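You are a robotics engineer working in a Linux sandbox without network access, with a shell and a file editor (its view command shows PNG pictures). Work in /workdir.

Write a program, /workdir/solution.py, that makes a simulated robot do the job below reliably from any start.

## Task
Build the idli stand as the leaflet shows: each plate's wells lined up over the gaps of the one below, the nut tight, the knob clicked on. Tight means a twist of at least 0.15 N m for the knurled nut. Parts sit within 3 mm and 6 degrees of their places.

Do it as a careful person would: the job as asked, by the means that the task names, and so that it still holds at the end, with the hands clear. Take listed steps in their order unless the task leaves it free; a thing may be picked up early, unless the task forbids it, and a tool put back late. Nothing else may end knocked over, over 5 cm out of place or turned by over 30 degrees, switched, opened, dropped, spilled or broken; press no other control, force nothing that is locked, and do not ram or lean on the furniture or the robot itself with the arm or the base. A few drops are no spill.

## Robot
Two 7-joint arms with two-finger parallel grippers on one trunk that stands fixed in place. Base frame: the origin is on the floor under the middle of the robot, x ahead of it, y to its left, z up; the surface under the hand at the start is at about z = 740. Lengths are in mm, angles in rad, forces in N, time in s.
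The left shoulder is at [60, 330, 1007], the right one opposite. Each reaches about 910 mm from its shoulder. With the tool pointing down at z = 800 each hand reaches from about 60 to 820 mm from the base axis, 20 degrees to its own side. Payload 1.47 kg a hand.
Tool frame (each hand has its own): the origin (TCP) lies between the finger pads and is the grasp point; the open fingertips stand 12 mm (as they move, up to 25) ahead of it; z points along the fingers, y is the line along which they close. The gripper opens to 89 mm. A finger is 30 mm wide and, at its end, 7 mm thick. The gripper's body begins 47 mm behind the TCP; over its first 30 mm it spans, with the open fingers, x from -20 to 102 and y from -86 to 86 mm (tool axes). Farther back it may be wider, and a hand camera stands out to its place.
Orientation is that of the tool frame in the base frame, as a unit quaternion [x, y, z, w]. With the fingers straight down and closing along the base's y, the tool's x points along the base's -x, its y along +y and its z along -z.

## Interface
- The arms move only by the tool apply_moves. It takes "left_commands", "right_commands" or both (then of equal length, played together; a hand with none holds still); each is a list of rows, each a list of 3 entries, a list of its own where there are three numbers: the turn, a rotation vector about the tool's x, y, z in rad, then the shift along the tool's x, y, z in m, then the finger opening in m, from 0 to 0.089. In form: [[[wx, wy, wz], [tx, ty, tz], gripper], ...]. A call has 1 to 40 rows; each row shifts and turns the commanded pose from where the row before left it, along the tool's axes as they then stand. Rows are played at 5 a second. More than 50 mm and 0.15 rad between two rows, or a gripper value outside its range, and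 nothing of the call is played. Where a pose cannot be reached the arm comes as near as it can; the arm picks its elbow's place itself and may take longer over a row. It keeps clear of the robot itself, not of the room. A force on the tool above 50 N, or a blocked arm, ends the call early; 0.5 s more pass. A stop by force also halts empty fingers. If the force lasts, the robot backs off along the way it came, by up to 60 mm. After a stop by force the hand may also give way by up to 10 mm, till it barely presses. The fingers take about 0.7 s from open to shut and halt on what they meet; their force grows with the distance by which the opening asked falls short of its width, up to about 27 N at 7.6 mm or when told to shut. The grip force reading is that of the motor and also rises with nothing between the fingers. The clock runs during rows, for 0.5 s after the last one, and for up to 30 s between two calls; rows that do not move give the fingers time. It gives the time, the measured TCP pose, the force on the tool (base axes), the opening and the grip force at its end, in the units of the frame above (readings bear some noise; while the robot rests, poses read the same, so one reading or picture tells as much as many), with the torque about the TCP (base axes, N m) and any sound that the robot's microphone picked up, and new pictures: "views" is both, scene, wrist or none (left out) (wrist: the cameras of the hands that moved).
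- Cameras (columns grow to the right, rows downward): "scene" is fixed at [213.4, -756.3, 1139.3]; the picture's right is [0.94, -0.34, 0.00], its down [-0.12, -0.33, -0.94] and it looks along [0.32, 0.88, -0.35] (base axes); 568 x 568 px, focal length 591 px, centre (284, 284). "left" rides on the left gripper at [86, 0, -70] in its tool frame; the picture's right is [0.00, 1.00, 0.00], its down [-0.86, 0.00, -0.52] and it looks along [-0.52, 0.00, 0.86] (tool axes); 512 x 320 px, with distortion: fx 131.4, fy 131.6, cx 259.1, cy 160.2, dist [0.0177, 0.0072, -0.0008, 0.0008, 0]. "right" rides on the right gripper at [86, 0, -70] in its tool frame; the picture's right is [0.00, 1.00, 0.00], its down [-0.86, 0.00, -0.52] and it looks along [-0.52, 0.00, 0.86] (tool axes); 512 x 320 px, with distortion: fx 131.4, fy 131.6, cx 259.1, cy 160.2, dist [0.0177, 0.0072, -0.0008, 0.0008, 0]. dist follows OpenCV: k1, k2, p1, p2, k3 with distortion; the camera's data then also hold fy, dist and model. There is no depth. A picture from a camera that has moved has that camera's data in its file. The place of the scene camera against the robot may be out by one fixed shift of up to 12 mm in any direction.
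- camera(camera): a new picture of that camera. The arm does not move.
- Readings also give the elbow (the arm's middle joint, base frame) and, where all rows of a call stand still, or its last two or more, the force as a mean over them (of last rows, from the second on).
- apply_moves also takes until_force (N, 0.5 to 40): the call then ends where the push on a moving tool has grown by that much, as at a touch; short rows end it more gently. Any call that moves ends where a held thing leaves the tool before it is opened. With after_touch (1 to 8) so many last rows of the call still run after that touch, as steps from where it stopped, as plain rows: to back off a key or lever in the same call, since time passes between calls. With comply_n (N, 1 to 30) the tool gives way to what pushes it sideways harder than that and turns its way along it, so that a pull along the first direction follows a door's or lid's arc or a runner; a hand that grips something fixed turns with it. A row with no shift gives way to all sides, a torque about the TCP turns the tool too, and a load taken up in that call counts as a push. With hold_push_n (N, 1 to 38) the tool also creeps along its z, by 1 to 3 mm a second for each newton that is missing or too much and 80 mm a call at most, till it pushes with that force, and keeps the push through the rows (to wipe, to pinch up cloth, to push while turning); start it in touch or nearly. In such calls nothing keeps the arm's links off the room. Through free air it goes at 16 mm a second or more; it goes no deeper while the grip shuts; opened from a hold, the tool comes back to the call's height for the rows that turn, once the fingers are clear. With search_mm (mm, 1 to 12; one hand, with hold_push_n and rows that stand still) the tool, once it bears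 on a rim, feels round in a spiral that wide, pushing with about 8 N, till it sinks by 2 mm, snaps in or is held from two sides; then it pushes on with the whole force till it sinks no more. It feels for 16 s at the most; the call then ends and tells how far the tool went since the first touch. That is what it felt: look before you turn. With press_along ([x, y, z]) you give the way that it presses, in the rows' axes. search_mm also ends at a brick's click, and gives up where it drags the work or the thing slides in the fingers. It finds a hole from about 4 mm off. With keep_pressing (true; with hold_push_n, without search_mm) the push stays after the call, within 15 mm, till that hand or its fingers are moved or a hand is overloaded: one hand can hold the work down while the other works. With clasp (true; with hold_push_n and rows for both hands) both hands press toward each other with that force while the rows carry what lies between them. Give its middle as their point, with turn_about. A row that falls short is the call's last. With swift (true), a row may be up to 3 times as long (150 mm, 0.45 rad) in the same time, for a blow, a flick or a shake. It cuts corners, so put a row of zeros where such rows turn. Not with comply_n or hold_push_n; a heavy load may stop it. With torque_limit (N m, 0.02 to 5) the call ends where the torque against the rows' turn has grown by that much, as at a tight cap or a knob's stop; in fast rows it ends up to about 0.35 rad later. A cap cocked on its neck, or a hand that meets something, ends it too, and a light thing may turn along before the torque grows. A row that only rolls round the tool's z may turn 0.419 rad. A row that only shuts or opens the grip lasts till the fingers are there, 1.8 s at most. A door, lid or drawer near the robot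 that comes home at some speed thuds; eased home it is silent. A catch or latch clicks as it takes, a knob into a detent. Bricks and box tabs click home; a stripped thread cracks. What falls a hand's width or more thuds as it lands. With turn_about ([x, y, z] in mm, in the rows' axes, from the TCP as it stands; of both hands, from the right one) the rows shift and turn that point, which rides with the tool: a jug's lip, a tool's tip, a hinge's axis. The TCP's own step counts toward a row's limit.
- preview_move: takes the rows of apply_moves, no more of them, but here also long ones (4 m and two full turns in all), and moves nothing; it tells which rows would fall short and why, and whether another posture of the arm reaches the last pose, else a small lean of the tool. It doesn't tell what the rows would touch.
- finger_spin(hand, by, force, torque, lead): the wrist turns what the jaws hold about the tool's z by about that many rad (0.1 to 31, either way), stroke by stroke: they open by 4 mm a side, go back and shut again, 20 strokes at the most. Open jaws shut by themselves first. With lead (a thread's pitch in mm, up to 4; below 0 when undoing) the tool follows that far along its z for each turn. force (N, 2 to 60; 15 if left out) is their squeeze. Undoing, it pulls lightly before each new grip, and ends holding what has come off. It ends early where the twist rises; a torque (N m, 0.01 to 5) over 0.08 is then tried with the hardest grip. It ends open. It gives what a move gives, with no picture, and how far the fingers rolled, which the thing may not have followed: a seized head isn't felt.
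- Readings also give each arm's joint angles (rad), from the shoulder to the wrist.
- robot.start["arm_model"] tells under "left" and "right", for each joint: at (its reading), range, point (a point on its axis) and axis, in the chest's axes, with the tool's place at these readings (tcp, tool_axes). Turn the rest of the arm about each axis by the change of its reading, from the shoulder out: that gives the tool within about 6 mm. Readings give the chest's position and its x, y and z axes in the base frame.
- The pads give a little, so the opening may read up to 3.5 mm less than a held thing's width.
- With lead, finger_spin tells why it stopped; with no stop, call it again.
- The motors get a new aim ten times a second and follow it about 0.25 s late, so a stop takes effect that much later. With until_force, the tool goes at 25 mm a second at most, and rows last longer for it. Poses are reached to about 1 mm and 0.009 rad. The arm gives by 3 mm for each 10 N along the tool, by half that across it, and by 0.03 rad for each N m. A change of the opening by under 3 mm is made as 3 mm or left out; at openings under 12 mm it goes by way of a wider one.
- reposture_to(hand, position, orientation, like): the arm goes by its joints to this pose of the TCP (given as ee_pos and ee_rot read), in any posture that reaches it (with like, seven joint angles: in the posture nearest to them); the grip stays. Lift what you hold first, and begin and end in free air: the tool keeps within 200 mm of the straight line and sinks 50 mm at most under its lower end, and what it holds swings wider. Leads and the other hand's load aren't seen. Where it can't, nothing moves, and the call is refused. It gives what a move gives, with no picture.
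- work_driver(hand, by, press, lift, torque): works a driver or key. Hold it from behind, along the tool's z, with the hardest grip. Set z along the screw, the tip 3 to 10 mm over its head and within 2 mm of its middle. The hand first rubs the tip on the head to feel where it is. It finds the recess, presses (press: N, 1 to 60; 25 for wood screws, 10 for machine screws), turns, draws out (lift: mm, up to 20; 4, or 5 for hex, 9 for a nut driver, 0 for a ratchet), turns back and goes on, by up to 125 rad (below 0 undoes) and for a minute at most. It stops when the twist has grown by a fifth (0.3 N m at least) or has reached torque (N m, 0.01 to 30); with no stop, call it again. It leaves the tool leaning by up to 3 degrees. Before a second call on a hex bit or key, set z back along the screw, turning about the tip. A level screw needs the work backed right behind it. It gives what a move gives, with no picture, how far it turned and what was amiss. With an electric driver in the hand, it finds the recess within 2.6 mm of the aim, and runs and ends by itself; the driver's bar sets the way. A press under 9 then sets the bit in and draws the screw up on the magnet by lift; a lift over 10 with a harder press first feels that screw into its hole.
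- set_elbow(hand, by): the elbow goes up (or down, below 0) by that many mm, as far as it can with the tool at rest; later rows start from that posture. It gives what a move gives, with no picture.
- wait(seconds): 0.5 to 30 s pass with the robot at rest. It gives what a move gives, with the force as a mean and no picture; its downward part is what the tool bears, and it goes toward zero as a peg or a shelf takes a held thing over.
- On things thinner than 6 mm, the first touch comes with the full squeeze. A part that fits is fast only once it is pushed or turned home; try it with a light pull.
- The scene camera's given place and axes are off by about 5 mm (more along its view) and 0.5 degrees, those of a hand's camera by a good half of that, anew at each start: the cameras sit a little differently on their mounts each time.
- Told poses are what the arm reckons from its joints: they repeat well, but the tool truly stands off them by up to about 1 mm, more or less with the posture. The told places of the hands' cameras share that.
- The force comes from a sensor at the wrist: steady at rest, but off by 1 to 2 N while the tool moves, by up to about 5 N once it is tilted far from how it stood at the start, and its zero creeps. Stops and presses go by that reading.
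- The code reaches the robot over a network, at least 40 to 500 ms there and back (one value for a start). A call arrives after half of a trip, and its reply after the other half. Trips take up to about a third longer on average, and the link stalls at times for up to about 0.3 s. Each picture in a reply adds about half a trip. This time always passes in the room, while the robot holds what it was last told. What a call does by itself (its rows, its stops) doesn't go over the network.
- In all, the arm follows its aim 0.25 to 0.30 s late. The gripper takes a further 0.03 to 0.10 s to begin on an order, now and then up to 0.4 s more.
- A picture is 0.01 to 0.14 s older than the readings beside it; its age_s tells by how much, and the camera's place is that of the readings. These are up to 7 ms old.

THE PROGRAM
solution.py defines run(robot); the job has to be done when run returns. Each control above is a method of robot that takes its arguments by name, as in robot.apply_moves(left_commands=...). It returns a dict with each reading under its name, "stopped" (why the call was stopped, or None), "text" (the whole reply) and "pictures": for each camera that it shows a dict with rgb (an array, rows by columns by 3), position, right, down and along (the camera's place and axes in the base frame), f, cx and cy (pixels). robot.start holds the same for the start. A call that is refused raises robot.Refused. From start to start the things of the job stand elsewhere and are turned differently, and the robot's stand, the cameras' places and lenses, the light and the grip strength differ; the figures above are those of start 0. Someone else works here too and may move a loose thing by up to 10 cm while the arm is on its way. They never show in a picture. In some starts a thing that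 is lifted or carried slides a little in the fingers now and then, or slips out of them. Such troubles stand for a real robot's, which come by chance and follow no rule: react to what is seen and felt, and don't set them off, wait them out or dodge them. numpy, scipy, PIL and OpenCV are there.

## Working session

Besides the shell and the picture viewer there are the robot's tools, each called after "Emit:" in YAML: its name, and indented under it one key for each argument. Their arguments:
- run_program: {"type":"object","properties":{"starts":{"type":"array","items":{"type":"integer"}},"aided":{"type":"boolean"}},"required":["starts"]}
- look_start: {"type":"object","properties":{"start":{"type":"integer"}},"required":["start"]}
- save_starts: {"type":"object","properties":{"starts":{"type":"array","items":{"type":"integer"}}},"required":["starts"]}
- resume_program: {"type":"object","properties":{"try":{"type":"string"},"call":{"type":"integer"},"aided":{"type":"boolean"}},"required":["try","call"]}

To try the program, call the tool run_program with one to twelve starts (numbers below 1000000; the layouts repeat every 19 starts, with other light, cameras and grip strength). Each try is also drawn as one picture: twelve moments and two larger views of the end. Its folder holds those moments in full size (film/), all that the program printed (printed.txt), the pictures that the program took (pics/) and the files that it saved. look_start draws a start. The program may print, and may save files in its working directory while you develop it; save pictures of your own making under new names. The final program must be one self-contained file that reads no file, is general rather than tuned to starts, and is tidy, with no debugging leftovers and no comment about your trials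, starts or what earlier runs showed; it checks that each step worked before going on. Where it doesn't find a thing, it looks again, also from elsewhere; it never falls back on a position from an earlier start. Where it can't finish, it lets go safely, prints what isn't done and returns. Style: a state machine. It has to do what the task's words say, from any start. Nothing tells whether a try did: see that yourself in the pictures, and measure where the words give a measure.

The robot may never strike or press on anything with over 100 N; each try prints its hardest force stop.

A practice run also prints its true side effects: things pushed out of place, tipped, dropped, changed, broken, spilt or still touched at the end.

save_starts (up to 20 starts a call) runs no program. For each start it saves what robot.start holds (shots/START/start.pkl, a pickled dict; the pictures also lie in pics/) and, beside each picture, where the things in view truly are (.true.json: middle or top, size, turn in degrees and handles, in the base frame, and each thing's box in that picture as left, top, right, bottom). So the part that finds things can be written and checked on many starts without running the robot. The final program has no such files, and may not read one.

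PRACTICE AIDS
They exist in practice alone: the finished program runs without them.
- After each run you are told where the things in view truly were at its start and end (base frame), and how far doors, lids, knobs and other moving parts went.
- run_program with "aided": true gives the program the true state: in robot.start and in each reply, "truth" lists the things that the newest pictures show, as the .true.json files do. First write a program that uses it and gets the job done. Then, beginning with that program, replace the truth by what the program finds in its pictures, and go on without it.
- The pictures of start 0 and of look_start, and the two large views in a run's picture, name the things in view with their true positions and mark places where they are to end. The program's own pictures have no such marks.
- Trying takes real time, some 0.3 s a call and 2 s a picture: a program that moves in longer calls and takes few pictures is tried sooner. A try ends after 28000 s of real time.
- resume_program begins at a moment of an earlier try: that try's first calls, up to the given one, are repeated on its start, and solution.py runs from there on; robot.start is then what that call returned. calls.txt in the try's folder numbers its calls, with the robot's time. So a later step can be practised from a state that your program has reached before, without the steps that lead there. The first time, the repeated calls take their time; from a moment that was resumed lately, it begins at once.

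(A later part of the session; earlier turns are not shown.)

```bash
cd /workdir/dev; cat m1_arm.py m2_hand.py m3_view.py m3_fit.py
```

```text
# ------------------------------------------------------------------------------------- arms

UPPER_ARM = np.array([52.5, 0.0, 293.0])
FOREARM = np.array([-77.5, 0.0, 342.5])
WRIST_OFFSET = np.array([-76.0, 0.0, 97.0])
FLANGE_TO_TOOL = shift(0, 0, 149.8) @ turn("z", np.pi)
STRAIGHT_ELBOW = np.arctan2(UPPER_ARM[0], UPPER_ARM[2]) - np.arctan2(FOREARM[0], FOREARM[2])
FINGER_HALF_WIDTH = 15.0


def finger_reach(opening):
    """How far the fingertips stand ahead of the tool's origin."""
    return np.interp(opening, (20, 30, 40, 60, 89), (25.5, 25.2, 24.3, 21.3, 12.6))


def gripper_balls(opening):
    """Balls (x, y, z, radius) that fill out the gripper, in its own axes."""
    tip, side = finger_reach(opening), opening / 2
    balls = []
    for sign in (-1, 1):
        for x in (-11.5, 0, 11.5):
            balls += [(x, sign * (side + 3.5), tip - z, 3.5) for z in (3.5, 12)]
        balls += [(x, sign * (side + 7), tip - z, 8) for x in (-8, 8) for z in (24, 42)]
        balls += [(0, sign * (side + 38), -52, 13), (0, sign * 28, -70, 26), (0, sign * 18, -115, 36)]
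    balls += [(-42, 0, -102, 19), (-42, 0, -120, 19), (88, 0, -84, 20), (60, 0, -115, 14), (0, 0, -170, 48)]
    return np.array(balls, float)


class Kinematics:
    """The model of one arm, for many postures at a time."""

    def __init__(self, start, side):
        model = start["arm_model"][side]
        self.shoulder = np.add(start["chest position"], model["point"][0])
        self.roll = np.sign(model["axis"][0][2])
        self.limits = np.array(model["range"])
        self.limits[3] = STRAIGHT_ELBOW + 0.1, self.limits[3, 1] - 0.1

    def frames(self, q):
        """The frames of the seven joints, and the tool's pose."""
        pose, joints = shift(*self.shoulder), []
        for i, link in enumerate((None, None, None, UPPER_ARM, FOREARM, None, WRIST_OFFSET)):
            if link is not None:
                pose = pose @ shift(*link)
            pose = pose @ (turn("y", q[..., i]) if i % 2 else turn("z", self.roll * q[..., i]))
            joints.append(pose)
        return np.stack(joints, -3), pose @ FLANGE_TO_TOOL

    def jacobian(self, joints, tool):
        axes = np.where(np.arange(7)[:, None] % 2, joints[..., :3, 1], self.roll * joints[..., :3, 2])
        levers = (tool[..., None, :3, 3] - joints[..., :3, 3]) / 500
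        return np.swapaxes(np.concatenate([np.cross(axes, levers), axes], -1), -1, -2)

    def postures(self, tool, count):
        """The easiest few postures that reach a pose."""
        q7 = np.tile(np.linspace(-2.9, 2.9, 59), 2)
        hand = tool @ np.linalg.inv(FLANGE_TO_TOOL) @ turn("z", -self.roll * q7) @ shift(*-WRIST_OFFSET)
        span = hand[:, :3, 3] - self.shoulder
        upper, fore = np.linalg.norm(UPPER_ARM), np.linalg.norm(FOREARM)
        with np.errstate(invalid="ignore", divide="ignore"):
            bend = np.arccos(((span ** 2).sum(1) - upper ** 2 - fore ** 2) / (2 * upper * fore))
            q4 = bend + STRAIGHT_ELBOW
            local = unit(UPPER_ARM @ turn("y", q4)[:, :3, :3] + FOREARM)
            seen = np.einsum("nji,nj->ni", hand[:, :3, :3], unit(span))
            spread = np.arccos(local[:, 2] / np.hypot(seen[:, 0], seen[:, 2]))
        q6 = wrap(np.repeat([1, -1], len(q7) // 2) * spread - np.arctan2(seen[:, 0], seen[:, 2]))
        before = hand @ turn("y", -q6)
        seen = np.einsum("nji,nj->ni", before[:, :3, :3], span)
        q5 = wrap(np.arctan2(local[:, 1], local[:, 0]) - np.arctan2(seen[:, 1], seen[:, 0]))
        top = before @ turn("z", -q5) @ turn("y", -q4)
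        q1, q3 = np.arctan2(top[:, 1, 2], top[:, 0, 2]), np.arctan2(top[:, 2, 1], -top[:, 2, 0])
        q2 = np.arccos(np.clip(top[:, 2, 2], -1, 1))
        flip = np.abs(q1) + np.abs(q3) > np.pi
        q = np.stack([self.roll * wrap(q1 + np.pi * flip), np.where(flip, -q2, q2),
                      self.roll * wrap(q3 + np.pi * flip), q4, self.roll * q5, q6, q7], -1)
        q = q[np.isfinite(q).all(1)]
        strain, best = self.strain(q), []
        for i in np.argsort(strain):
            if strain[i] < 1 and len(best) < count and all(np.abs(q[i] - b).max() > 0.4 for b in best):
                best.append(q[i])
        return best

    def follow(self, q, paths):
        """The postures along tool paths when the joints move least, and each path's worst miss."""
        track, miss = [], np.zeros(len(q))
        for goal in np.swapaxes(paths, 0, 1):
            for _ in range(3):
                joints, tool = self.frames(q)
                spin = np.cross(tool[:, :3, :3], goal[:, :3, :3], axis=1).sum(2) / 2
                error = np.hstack([(goal[:, :3, 3] - tool[:, :3, 3]) / 500, spin])
                jac = self.jacobian(joints, tool)
                pull = np.linalg.solve(jac @ np.swapaxes(jac, 1, 2) + 1e-4 * np.eye(6), error[..., None])
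                q = np.clip(q + (jac * pull).sum(1), *self.limits.T)
            track.append(q)
            miss = np.maximum(miss, np.linalg.norm(error, axis=1))
        return np.stack(track, 1), miss

    def strain(self, q):
        """About 0 in an easy posture; 1 at a joint's end, a singularity or a low elbow."""
        joints, tool = self.frames(q)
        margin = np.minimum(q - self.limits[:, 0], self.limits[:, 1] - q).min(-1)
        jac = self.jacobian(joints, tool)
        weakest = np.sqrt(np.abs(np.linalg.eigvalsh(jac @ np.swapaxes(jac, -1, -2))[..., 0]))
        span = unit(joints[..., 4, :3, 3] - self.shoulder)
        upright = (unit(np.cross(span, joints[..., 3, :3, 3] - self.shoulder)) * unit(np.cross(span, UP))).sum(-1)
        return (np.maximum(0, (0.5 - margin) / 0.46) ** 2 + np.maximum(0, (0.2 - weakest) / 0.17) ** 2
                + 0.8 * (1 - upright))

    def link_balls(self, q):
        """The middles of balls of radius 65 that fill out the forearm and the wrist."""
        joints, _ = self.frames(q)
        elbow, wrist, flange = (joints[..., i, :3, 3] for i in (3, 4, 6))
        return np.stack([elbow, flange, (wrist + flange) / 2]
                        + [wrist + share * (elbow - wrist) for share in (0, 0.2, 0.4, 0.7)], -2)


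class Arm:
    """One arm of the robot: its moves and its newest readings."""

    def __init__(self, robot, side):
        self.robot, self.side = robot, side
        self.model = Kinematics(robot.start, side)
        self.reply = robot.start
        self.aim = self.pose
        self.gap = 89.0
        self.mount = MOUNT
        self.parked = False
        self.load = None            # the kind of part that it holds
        self.heard = ""
        self.rod_offset = -0.5      # how far beyond the place where its camera sees it the rod is met

    def read(self, name):
        return np.array(self.reply[f"{self.side}_{name}"], float)

    @property
    def pose(self):
        out = shift(*self.read("ee_pos"))
        out[:3, :3] = Rotation.from_quat(self.read("ee_rot")).as_matrix()
        return out

    @property
    def joints(self):
        return self.read("joint angles")

    @property
    def opening(self):
        return float(self.read("opening"))

    def holds(self, kind):
        return self.gap == 0 and -5 < self.opening - kind.width < 3

    def note(self, reply, aim):
        """Takes in the reply to a move, and makes sure that a held part is still there."""
        self.reply = reply
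        self.aim = self.pose if reply["stopped"] else aim
        self.heard += str(reply.get("heard") or "")
        if self.load and not self.holds(self.load):
            lost, self.load = self.load, None
            raise Trouble(f"the {lost.name} has left the fingers")

    def view(self):
        picture = self.reply["pictures"][self.side]
        axes = np.transpose([picture[axis] for axis in ("right", "down", "along")])
        camera = np.eye(4)
        camera[:3, :3] = Rotation.from_matrix(axes).as_matrix()
        return View(picture, placed(camera @ np.linalg.inv(MOUNT), self.read("ee_pos")), self.mount, self.opening)

    def play(self, poses, **options):
        """Sends the tool through these poses, one row each; tells whether nothing stopped it."""
        poses = list(poses)
        while poses:
            batch, poses = poses[:40], poses[40:]
            steps = np.linalg.inv([self.aim] + batch[:-1]) @ batch
            rows = [[Rotation.from_matrix(step[:3, :3]).as_rotvec().tolist(), (step[:3, 3] / 1000).tolist(),
                     self.gap / 1000] for step in steps]
            extra = {key: value for key, value in options.items() if key != "views" or not poses}
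            self.note(self.robot.apply_moves(**{f"{self.side}_commands": rows}, **extra), batch[-1])
            if self.reply["stopped"]:
                return False
        return True

    def steps(self, keys, stride):
        poses, last = [], self.aim
        for key in keys:
            distance, angle = apart(last, key)
            poses += list(blend(last, key, int(max(distance / stride, angle / 0.11)) + 1))
            last = key
        return poses

    def move(self, *keys, stride=25.0, **options):
        """A move through free air."""
        for _ in range(2):
            poses = self.steps(keys, stride)
            if not self.play(poses + [poses[-1]] * 2, **options):
                raise Trouble(f"the {self.side} arm was stopped: {self.reply['stopped']}")
            distance, angle = apart(self.pose, self.aim)
            if distance < 3 and angle < 0.025:
                return
            self.aim, keys = self.pose, keys[-1:]
        raise Trouble(f"the {self.side} arm fell short")

    def look(self, *keys, stride=25.0):
        self.move(*(keys or [self.aim]), stride=stride, views="wrist")
        if self.side not in self.reply["pictures"]:
            self.reply["pictures"] = self.robot.camera(camera=self.side)["pictures"]
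        return self.view()

    def home_in(self, goal):
        """Comes down to a pose in three steps, making up for the arm's sideways error after each."""
        error = np.zeros(3)
        for height, stride, gain in ((6, 10, 1.0), (3, 2, 1.0), (0, 2, 0.5)):
            self.move(moved(goal, height * UP - error), stride=stride)
            error += gain * (self.pose - goal)[:3, 3] * [1, 1, 0]
        return moved(goal, -error)

    def feel(self, goal, force, stride):
        """A slow move that ends at a touch; tells whether there was one."""
        return not self.play(self.steps([goal], stride), until_force=force)

    def grip(self, gap):
        self.gap, self.load = gap, None
        self.play([self.aim] * 2)

    def take(self, kind):
        """Shuts the fingers on a part."""
        self.grip(0)
        if not self.holds(kind):
            raise Trouble(f"the fingers missed the {kind.name}")
        self.load = kind

    def spin(self, **options):
        self.reply = self.robot.finger_spin(hand=self.side, **options)
        self.aim, self.gap = self.pose, self.opening

    def reposture(self, q):
        """Goes to a posture along the straight line between the joint angles."""
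        start = self.joints
        pieces = int(np.abs(q - start).max() / 1.0) + 1
        for share in np.arange(1, pieces + 1) / pieces:
            like = start + share * (q - start)
            pose = self.model.frames(like)[1]
            self.parked = False
            self.note(self.robot.reposture_to(
                hand=self.side, position=pose[:3, 3].tolist(),
                orientation=Rotation.from_matrix(pose[:3, :3]).as_quat().tolist(), like=like.tolist()), pose)
            if self.reply["stopped"]:
                raise Trouble(f"the {self.side} arm was stopped: {self.reply['stopped']}")


# ---------------------------------------------------------------------------------- pictures

MOUNT = shift(86, 0, -69.5) @ turn("y", -31.15 * DEG) @ turn("z", np.pi / 2)

# Edges of the open gripper as its camera sees them: two ends in the tool's axes, for the side y > 0.
GRIPPER_EDGES = np.array([
    [(-14.6, 44.4, 6.0), (-14.6, 44.4, -20.0)],
    [(10.0, 44.5, 12.1), (-10.0, 44.5, 12.1)],
    [(14.9, 51.5, -2.0), (14.9, 51.5, 9.0)],
    [(14.4, 46.8, 11.9), (14.4, 49.0, 11.9)],
    [(7.3, 67.4, -35.9), (7.6, 74.1, -43.1)],
    [(24.2, 1.3, -45.6), (23.9, 18.0, -45.5)]])


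def gripper_solids(opening):
    """The corners of convex pieces that hold the gripper."""
    side, tip = opening / 2, finger_reach(opening)
    finger = [(x, y, z) for x in (-16, 16) for y, z in
              ((side - 1, tip + 1), (side + 8, tip + 1), (side - 1, tip - 42), (side + 11, tip - 42))]
    link = [(x, y, z) for x in (-16, 20) for y, z in
            ((side, tip - 40), (side + 28, tip - 44), (side + 34, tip - 70), (50, -85), (10, -70))]
    body = [(x, y, z) for x in (0, 26) for y, z in ((0, -45), (45, -45), (45, -75), (0, -75))]
    return [np.multiply(corners, (1, sign, 1)) for corners in (finger, link, body) for sign in (1, -1)]


class View:
    """One picture of a hand camera, and where it was taken from."""

    def __init__(self, picture, tool, mount, opening):
        self.tool, self.pose = tool, tool @ mount
        self.rgb = cv2.GaussianBlur(picture["rgb"].astype(np.float32), (0, 0), 0.6)
        self.focal = np.array([picture["f"], picture["fy"]])
        self.centre = np.array([picture["cx"], picture["cy"]])
        self.distortion = picture["dist"]
        self.open = np.ones(self.rgb.shape[:2], np.float32)
        for corners in gripper_solids(opening):
            self.hide(apply(tool, corners))

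    @property
    def eye(self):
        return self.pose[:3, 3]

    def project(self, points):
        local = (points - self.eye) @ self.pose[:3, :3]
        x, y = np.moveaxis(np.clip(local[..., :2] / np.maximum(local[..., 2:], 1e-3), -4, 4), -1, 0)
        k1, k2, p1, p2, k3 = self.distortion
        r2 = x * x + y * y
        gain = 1 + r2 * (k1 + r2 * (k2 + r2 * k3))
        return self.centre + self.focal * np.stack([x * gain + 2 * p1 * x * y + p2 * (r2 + 2 * x * x),
                                                    y * gain + 2 * p2 * x * y + p1 * (r2 + 2 * y * y)], -1)

    def hide(self, corners):
        """Marks the pixels that a convex solid covers as of no use."""
        ahead = corners[(corners - self.eye) @ self.pose[:3, 2] > 1]
        if len(ahead) > 2:
            pixels = np.round(self.project(ahead).clip(-2000, 2000)).astype(np.int32)
            cv2.fillConvexPoly(self.open, cv2.convexHull(pixels), 0)


def sample(image, pixels):
    """The values of an image at a grid of pixels; zero outside it."""
    return cv2.remap(image, pixels.astype(np.float32), None, cv2.INTER_LINEAR, borderMode=cv2.BORDER_CONSTANT)


# ------------------------------------------------------------------------- fitting outlines

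OPPONENT = np.array([[0.33, 0.33, 0.33], [0.9, -0.9, 0.0], [0.0, -0.7, 0.7]], np.float32).T
PIXEL_STEP = 0.5


class Edges:
    """The edges that a picture shows across an outline, within some pixels of it."""

    def __init__(self, view, pose, outline, reach):
        points, tangents = outline(apply(np.linalg.inv(pose), [view.eye])[0])
        pixels = view.project(apply(pose, points))
        along = unit(view.project(apply(pose, points + 0.1 * tangents)) - pixels)
        normal = along[:, ::-1] * [1, -1]
        self.offsets = np.arange(-reach, reach + 0.01, PIXEL_STEP)
        line = pixels[:, None] + np.arange(-reach - 1, reach + 1.01, PIXEL_STEP)[:, None] * normal[:, None]
        colour = sum(sample(view.rgb, line + step * along[:, None]) for step in (-0.8, 0, 0.8)) / 3
        slope = np.linalg.norm((colour[:, 2:] - colour[:, :-2]) @ OPPONENT, axis=2)
        slope /= colour.mean((1, 2))[:, None] + 25
        before, here, after = slope[:, :-2], slope[:, 1:-1], slope[:, 2:]
        in_sight = ndimage.minimum_filter1d(sample(view.open, line), 5)[:, 2:-2] > 0.99
        peaks = in_sight & (here > before) & (here >= after)
        seen = in_sight[:, len(self.offsets) // 2]
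        moves = np.array([view.project(apply(pose @ twist(step), points)) - pixels for step in 1e-3 * np.eye(6)])
        self.strength = (peaks * here ** 2 / (here ** 2 + 0.05 ** 2))[seen]
        self.weight = (peaks * np.sqrt(here))[seen]
        self.places = (self.offsets + PIXEL_STEP * (after - before) / np.maximum(4 * here - 2 * before - 2 * after, 1e-6))[seen]
        self.jacobian = 1e3 * (moves * normal).sum(2).T[seen]
        self.pixels, self.normal = pixels[seen], normal[seen]

    def nearest(self, tolerance):
        """For each point of the outline, the offset of its edge and how far that can be trusted."""
        closeness = np.exp(-0.5 * np.clip(self.places / tolerance, -9, 9) ** 2)
        best = np.arange(len(closeness)), (closeness * self.strength * self.weight).argmax(1)
        trust = (closeness * self.strength)[best]
        return self.places[best] * (trust > 0), trust


def support(outline, pose, views, tolerance=1.0):
    """For each view, the share of an outline that lies on edges."""
    edges = [Edges(view, pose, outline, 3) for view in views]
    return np.array([e.nearest(tolerance)[1].sum() / (len(e.jacobian) + 3) for e in edges])


def likeliest_step(edges, spread):
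    """The change of pose that puts an outline on the most edges, by narrowing random draws."""
    table = ndimage.gaussian_filter1d(np.vstack([e.strength for e in edges]), 0.9 / PIXEL_STEP, mode="constant")
    table = np.pad(table, ((0, 0), (1, 1)))
    jacobian = np.vstack([e.jacobian for e in edges]) / PIXEL_STEP
    dice, rows = np.random.default_rng(0), np.arange(len(table))
    best = np.zeros((1, 6))
    for scale in (1, 0.4, 0.2, 0.1):
        steps = np.vstack([best, best[dice.integers(len(best), size=1500)] + scale * spread * dice.normal(size=(1500, 6))])
        columns = np.clip(np.rint(steps @ jacobian.T).astype(int) + table.shape[1] // 2, 0, table.shape[1] - 1)
        score = table[rows, columns].mean(1) - 0.0008 * ((steps / np.maximum(spread, 1e-9)) ** 2).sum(1)
        best = steps[np.argsort(-score)[:40]]
    return best[0]


def fit(outline, pose, views, spread):
    """The pose near a guess at which an outline lies on edges, and for each view the share that does.

    spread tells how far the guess may be out along and about its own axes."""
    spread, total = np.asarray(spread, float), np.zeros(6)
    for scale, reach in ((1, 14), (0.35, 6)):
        edges = [Edges(view, pose, outline, reach) for view in views]
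        if sum(len(e.jacobian) for e in edges) < 10:
            return pose, np.zeros(len(views))
        step = likeliest_step(edges, scale * spread)
        pose, total = pose @ twist(step), total + step
    for tolerance in (1.2, 1.0, 0.8, 0.8):
        edges = [Edges(view, pose, outline, 3) for view in views]
        offset, trust = map(np.concatenate, zip(*[e.nearest(tolerance) for e in edges]))
        jacobian = np.vstack([e.jacobian for e in edges]) * spread
        weighted = jacobian.T * trust / 0.7 ** 2
        step = spread * np.linalg.solve(weighted @ jacobian + np.eye(6), weighted @ offset - total / np.maximum(spread, 1e-9))
        pose, total = pose @ twist(step), total + step
    return pose, support(outline, pose, views)


def best_fit(fits):
    return max(fits, key=lambda found: found[1].mean())


def segments(ends, spacing):
    """Points along straight edges, and their directions."""
    pieces = [np.linspace(a, b, int(np.linalg.norm(b - a) / spacing) + 2) for a, b in ends]
    return np.vstack(pieces), np.vstack([np.tile(unit(p[-1] - p[0]), (len(p), 1)) for p in pieces])


def calibrate(views):
    """A camera's true seat on the gripper, from the edges of the open fingers in its pictures."""
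    views = [copy(view) for view in views]
    for view in views:
        view.pose, view.open = MOUNT, np.pad(np.ones_like(view.open)[2:-2, 2:-2], 2)
    edges = segments(apply(np.linalg.inv(MOUNT), np.vstack([GRIPPER_EDGES, GRIPPER_EDGES * [1, -1, 1]])), 1.0)
    seen_at, _ = fit(lambda eye: edges, MOUNT, views, [1.8, 1.8, 3.6, 0.004, 0.004, 0.004])
    return MOUNT @ np.linalg.inv(seen_at) @ MOUNT
```

```bash
cd /workdir/dev; cat d_log.py d_run.py m6_run.py ed.py resume.py t_lib.py t_plan.py tr.sh
```

```text
import pickle, time
class Spy:
    """dev only: logs replies"""
    def __init__(self, robot):
        self._r=robot; self.start=robot.start; self.Refused=robot.Refused; self.log=[]; self.tag='start'; self.n=0; self.truth=robot.start.get('truth'); self.extra={}; self.out=open('trace.txt','w')
        self.note('start',{},robot.start)
    def say(self,s): self.out.write(s+'\n'); self.out.flush()
    def note(self,name,kw,r):
        e={k:v for k,v in r.items() if k not in('pictures','truth')}
        e.update(call=self.n,name=name,tag=self.tag,kw={k:(v if 'commands' not in k else len(v)) for k,v in kw.items()},extra=dict(self.extra))
        if getattr(self,'__dict__').get('job') and self.job.hold is not None: e['hold']=self.job.hold.copy()
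        if r.get('pictures'):
            e['truth']=r.get('truth')
            e['pictures']={c:{**p,'rgb':cv2.imencode('.png',p['rgb'],[cv2.IMWRITE_PNG_COMPRESSION,1])[1]} for c,p in r['pictures'].items()}
        if r.get('truth'): self.truth=r['truth']
        self.log.append(e)
    def __getattr__(self,name):
        f=getattr(self._r,name)
        def g(**kw):
            self.n+=1; r=f(**kw); self.note(name,kw,r); return r
        return g
    def save(self): pickle.dump(self.log,open('log.pkl','wb'))

import io, zlib, base64
RESUME=None
INJECT={}
UPTO=99
def freeze(job):
    names={id(v):k for k,v in globals().items() if isinstance(v,(Kind,type)) and k[0].isupper() and k not in('Enum','Rotation') or k=='MOUNT'}
    class P(pickle.Pickler):
        def persistent_id(s,o):
            if o is job.robot: return '@robot'
            if isinstance(o,State): return '@S'+o.name
            if isinstance(o,dict) and 'clock' in o: return '@reply'
            if isinstance(o,Ground): return ('@G',np.packbits(o.floor>TABLE_Z).tobytes())
            return names.get(id(o))
    b=io.BytesIO(); P(b).dump(job.__dict__); return zlib.compress(b.getvalue())
def thaw(data,robot):
    class U(pickle.Unpickler):
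        def persistent_load(s,p):
            if p=='@robot': return robot
            if p=='@reply': return dict(robot.start)
            if p[0]=='@G':
                g=Ground.__new__(Ground); g.floor=TABLE_Z+9.0*np.unpackbits(np.frombuffer(p[1],np.uint8))[:len(MAP_X)*len(MAP_Y)].reshape(len(MAP_X),-1); return g
            return State[p[2:]] if p[:2]=='@S' else globals()[p]
    job=Job.__new__(Job); job.__dict__=U(io.BytesIO(zlib.decompress(data))).load(); return job
def _wrap_all():
    import functools
    g=globals()
    for st in State:
        name=st.name.lower(); f=getattr(Job,name)
        def w(self,f=f,name=name):
            r=self.robot; r.tag=name; r.job=self; r.extra=dict(step=len(self.world.stack),kind=self.pick.part.kind.name if self.pick else None)
            if len(self.world.stack)>=UPTO and name=='choose': return State.FINISH
            r.log[-1].setdefault('snap',(name,freeze(self)))
            t0=time.process_time(); out=f(self); a=self.arm; x=''
            if name=='choose' and out is State.APPROACH: p=self.pick; x='%s %s %s cost %.2f %s'%(p.part.kind.name,p.arm.side,p.part.middle,p.cost,'' if p.goal.on_rod else 'STAGE')
            if name=='survey': x=str(self.world.stand[:2,3])+' '+' '.join('%s(%.0f,%.0f)'%(p.kind.name[0],*p.middle[:2]) for p in self.world.parts)
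            if name in('grasp',): x='open %.1f'%a.opening
            if name in('thread','seat','click'): x='%s %s'%(self.held[:3,3],a.reply.get('heard') or '')
            if name in('screw','tighten'): x='%s %s'%(a.pose[:3,3],a.reply['stopped'])
            r.say('[%d t%.0f c%d cpu%.0f] %s %s'%(len(self.world.stack),a.reply['clock'],r.n,time.process_time()-t0,name,x)); return out
        setattr(Job,name,w)
    def rec(name,f,fmt):
        def w(*a):
            out=f(*a); SPY.say('     %s %s'%(name,fmt(a,out))); SPY.log[-1].setdefault('fits',[]).append((name,a[0].pose.copy() if name=='part' else a[1].copy(),out)); return out
        return w
    g['measure_part']=rec('part',measure_part,lambda a,o:'%s tilt %.0f %s'%(o[0][:3,3],tilt_of(o[0])/DEG,(o[1]*100).round()))
    g['measure_held']=rec('held',measure_held,lambda a,o:'%s %.1f deg %s'%((np.linalg.inv(a[1])@o[0])[:3,3],apart(a[1],o[0])[1]/DEG,(o[1]*100).round()))
    World.measure_stand=rec('stand',World.measure_stand,lambda a,o:'%s yaw %.1f %.0f'%(o[0][:2,3],yaw_of(o[0])/DEG,o[1]*100))
    feel=Arm.feel
    def f2(self,goal,force,stride):
        f0=self.read('wrist_force'); out=feel(self,goal,force,stride); j=SPY.job
        if SPY.tag in('thread','seat','click') or out: SPY.say('     feel %s %s dF %s'%(out,(j.held if j.hold is not None else self.pose)[:3,3],self.read('wrist_force')-f0))
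        return out
    Arm.feel=f2
def run(robot):
    global SPY
    np.set_printoptions(precision=1,suppress=True,linewidth=190)
    SPY=robot=Spy(robot); _wrap_all()
    if RESUME: job=thaw(base64.b64decode(RESUME[1]),robot); job.state=State[RESUME[0].upper()]; robot.n=RESUME[2]
    else: job=Job(robot)
    globals()['print']=lambda s:(SPY.say('!! '+s),s[0].isupper() and __import__('builtins').print(s[:40]))
    try: job.run()
    except Exception:
        import traceback; print(traceback.format_exc()[-90:]); SPY.say(traceback.format_exc())
    SPY.log[0]['mounts']={a.side:a.mount for a in job.arms}; robot.save()


def run(robot):
    Job(robot).run()
def sub(f,a,b,n=1):
    s=open(f).read(); assert s.count(a)>=1,(f,a[:60]); assert n!=1 or s.count(a)==1,('many',f,a[:60]); open(f,'w').write(s.replace(a,b))
def between(f,a,b,new):
    s=open(f).read(); i=s.index(a); j=s.index(b,i+1) if b else len(s); open(f,'w').write(s[:i]+new+s[j:])
# resume.py run start call : builds solution.py to go on from the last state change at or before that call
import sys,glob,pickle,base64,os
run,st,c=map(int,sys.argv[1:4]); L=pickle.load(open(glob.glob(f'/workdir/runs/{run:03d}_start{st}/log.pkl')[0],'rb'))
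e=[e for e in L if e['call']<=c and 'snap' in e][-1]
os.system('./build.sh dev'); open('../solution.py','a').write('\nRESUME=%r\n'%((e['snap'][0],base64.b64encode(e['snap'][1]).decode(),e['call']),))
print('resume at call',e['call'],e['snap'][0],'t',e['clock'])
import sys,glob,pickle,time,os
from mont import mont
for f in ('m0_head','m1_arm','m3_view','m3_fit','m3_shape','m3_find','m2_hand','m4_plan','m5_job'):
    if os.path.exists(f+'.py'): exec(compile(open(f+'.py').read(),f+'.py','exec'))
np.set_printoptions(precision=2,suppress=True,linewidth=190)
KN={'idli plate':PLATE,'brass spacer':SPACER,'drip hood':HOOD,'knurled nut':NUT,'black lifting knob':KNOB}
def tpose(t):
    k=KN[t['name']]; h=k.length+k.hang
    return shift(*t['centre'])@turn('z',(t['yaw']-30)*DEG)@shift(0,0,k.hang-h/2)
def loadrun(run,start=None):
    return pickle.load(open(glob.glob(f'/workdir/runs/{run:03d}_start{"*" if start is None else start}/log.pkl')[0],'rb'))
def starts(run): return sorted(int(p.split('start')[-1]) for p in glob.glob(f'/workdir/runs/{run:03d}_start*') if os.path.exists(p+'/log.pkl'))
def mkview(e,c,mount):
    p=dict(e['pictures'][c]); p['rgb']=cv2.imdecode(p['rgb'],1)
    C=np.eye(4); C[:3,:3]=Rotation.from_matrix(np.transpose([p[a] for a in ('right','down','along')])).as_matrix()
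    v=View(p,placed(C@np.linalg.inv(MOUNT),e[c+'_ee_pos']),mount,e[c+'_opening']); v.e=e; v.side=c; v.raw=p['rgb']; return v
def calib(L,c):
    vs=[mkview(e,c,MOUNT) for e in L if c in e.get('pictures',{}) and e.get(c+'_opening',0)>88][:4]
    for v in vs: v.pose=MOUNT; v.open[2:-2,2:-2]=1
    o=segments(apply(np.linalg.inv(MOUNT),np.vstack([GRIPPER_EDGES,GRIPPER_EDGES*[1,-1,1]])),1.0)
    d,s=fit(lambda e:o,MOUNT,vs,[1.8,1.8,3.6,.004,.004,.004]); return MOUNT@np.linalg.inv(d)@MOUNT
def allviews(L,mounts=None):
    M=mounts or {c:calib(L,c) for c in SIDES}
    return [mkview(e,c,M[c]) for e in L for c in e.get('pictures',{}) if c!='scene' and c+'_ee_pos' in e]
def alltruth(L):
    out={}
    for e in L:
        for t in e.get('truth') or []: out[(t['name'],tuple(np.round(np.array(t['centre'])/15)))]=t
    return list(out.values())
def zoom(v,pts,centre,half,k,gamma=0.7):
    c=np.round(v.project(np.array([centre],float))[0]).astype(int)
    im=cv2.getRectSubPix(v.raw,(2*half,2*half),(float(c[0])-0.5,float(c[1])-0.5)); im=(255*(im/255.)**gamma).astype(np.uint8)
    im=cv2.resize(im,None,fx=k,fy=k,interpolation=cv2.INTER_CUBIC)
    for p in (v.project(pts) if len(pts) else []):
        q=np.round((p-c+half+0.5)*k-0.5).astype(int)
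        if (q>=0).all() and (q<2*half*k).all(): im[q[1],q[0]]=(255,0,0)
    return im
exec(open('t_lib.py').read())
class R: pass
def setup(s):
    L=loadrun(15,s); r=R(); r.start=pickle.load(open(f'/workdir/shots/{s}/start.pkl','rb')); arms=[Arm(r,h) for h in SIDES]
    w=World(); w.update(allviews(L)); return w,Planner(w,arms),arms,alltruth(L)
if __name__=='__main__':
  ims=[];lab=[]
  for s in map(int,sys.argv[1:]):
    w,pl,arms,T=setup(s); t0=time.time(); busy=arms[0]; out=''
    im=np.full((330,560,3),255,np.uint8); px=lambda p:(int(280-(p[1]-w.stand[1,3])/2),int(200-(p[0]-w.stand[0,3])/2))
    for p in w.parts:
        t=min([t for t in T if t['name'] in KN],key=lambda t:np.linalg.norm(np.array(t['centre'])-p.middle))
        if t['tilt']==0: p.pose=placed(levelled(p.pose),np.append(p.pose[:2,3],t['centre'][2]-(p.kind.length-p.kind.hang)/2))
        cv2.circle(im,px(p.middle),int(p.kind.radius/2),(150,150,150),1)
    cv2.circle(im,px(w.stand[:3,3]),35,(0,0,0),1)
    while len(w.stack)<13:
        k=STEPS[len(w.stack)]; p=pl.choose(k,busy)
        if not p: out+=f' NONE {k.name}'; break
        c=pl.carry(p.arm,p.postures[1],p.part,moved(p.grasp,w.way_out(p.part)+LIFT*UP),p.hold,p.goal,{})
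        pts=[px((k_@p.hold)[:3,3]) for k_ in c.keys+c.way_down]; col=(255,0,0) if k.hang else (0,140,0)
        cv2.polylines(im,[np.array(pts[:3])],False,col,1); cv2.polylines(im,[np.array(pts[3:])],False,(0,0,255),1); cv2.circle(im,pts[2],3,col,-1)
        cv2.putText(im,str(len(w.stack)),pts[0],0,0.4,(0,0,0))
        out+=f' {k.name[0]}{p.arm.side[0].upper()}{p.cost:.1f}'+('^' if c.keys[0][2,3]>p.grasp[2,3]+LIFT+5 else ''); busy=p.arm; w.parts.remove(p.part)
        if k.hang: w.spots.append(np.append(p.part.middle[:2],p.part.lowest))
        if not p.goal.on_rod:
            w.parts.append(Part(k,c.way_down[-1]@p.hold)); out+='*'
            if out.count('*')>6: break
            continue
        if k is PLATE: w.stand=placed(turn('z',yaw_of(c.way_down[-1]@p.hold)),w.stand[:3,3])
        w.stack.append(k)
    print(s,s%19,out,'%.0fs'%(time.time()-t0),flush=True); ims.append(im); lab.append(s%19)
  mont(ims,2,os.environ.get('O','/tmp/m.png'),labels=lab)
#!/bin/bash
# tr.sh run : troubles of each start
for d in /workdir/runs/$(printf %03d $1)_start*; do echo "== ${d##*_}"; awk '/^\[/{last=$1" "$3} /^!!/{s=substr($0,4,95); if(s==p){n++}else{if(n)print "    x" n+1; n=0; print "  " last " " s}; p=s} /STAGE/{print "  " $0} /Traceback|Error/{print} END{if(n)print "    x" n+1}' $d/trace.txt; done
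```

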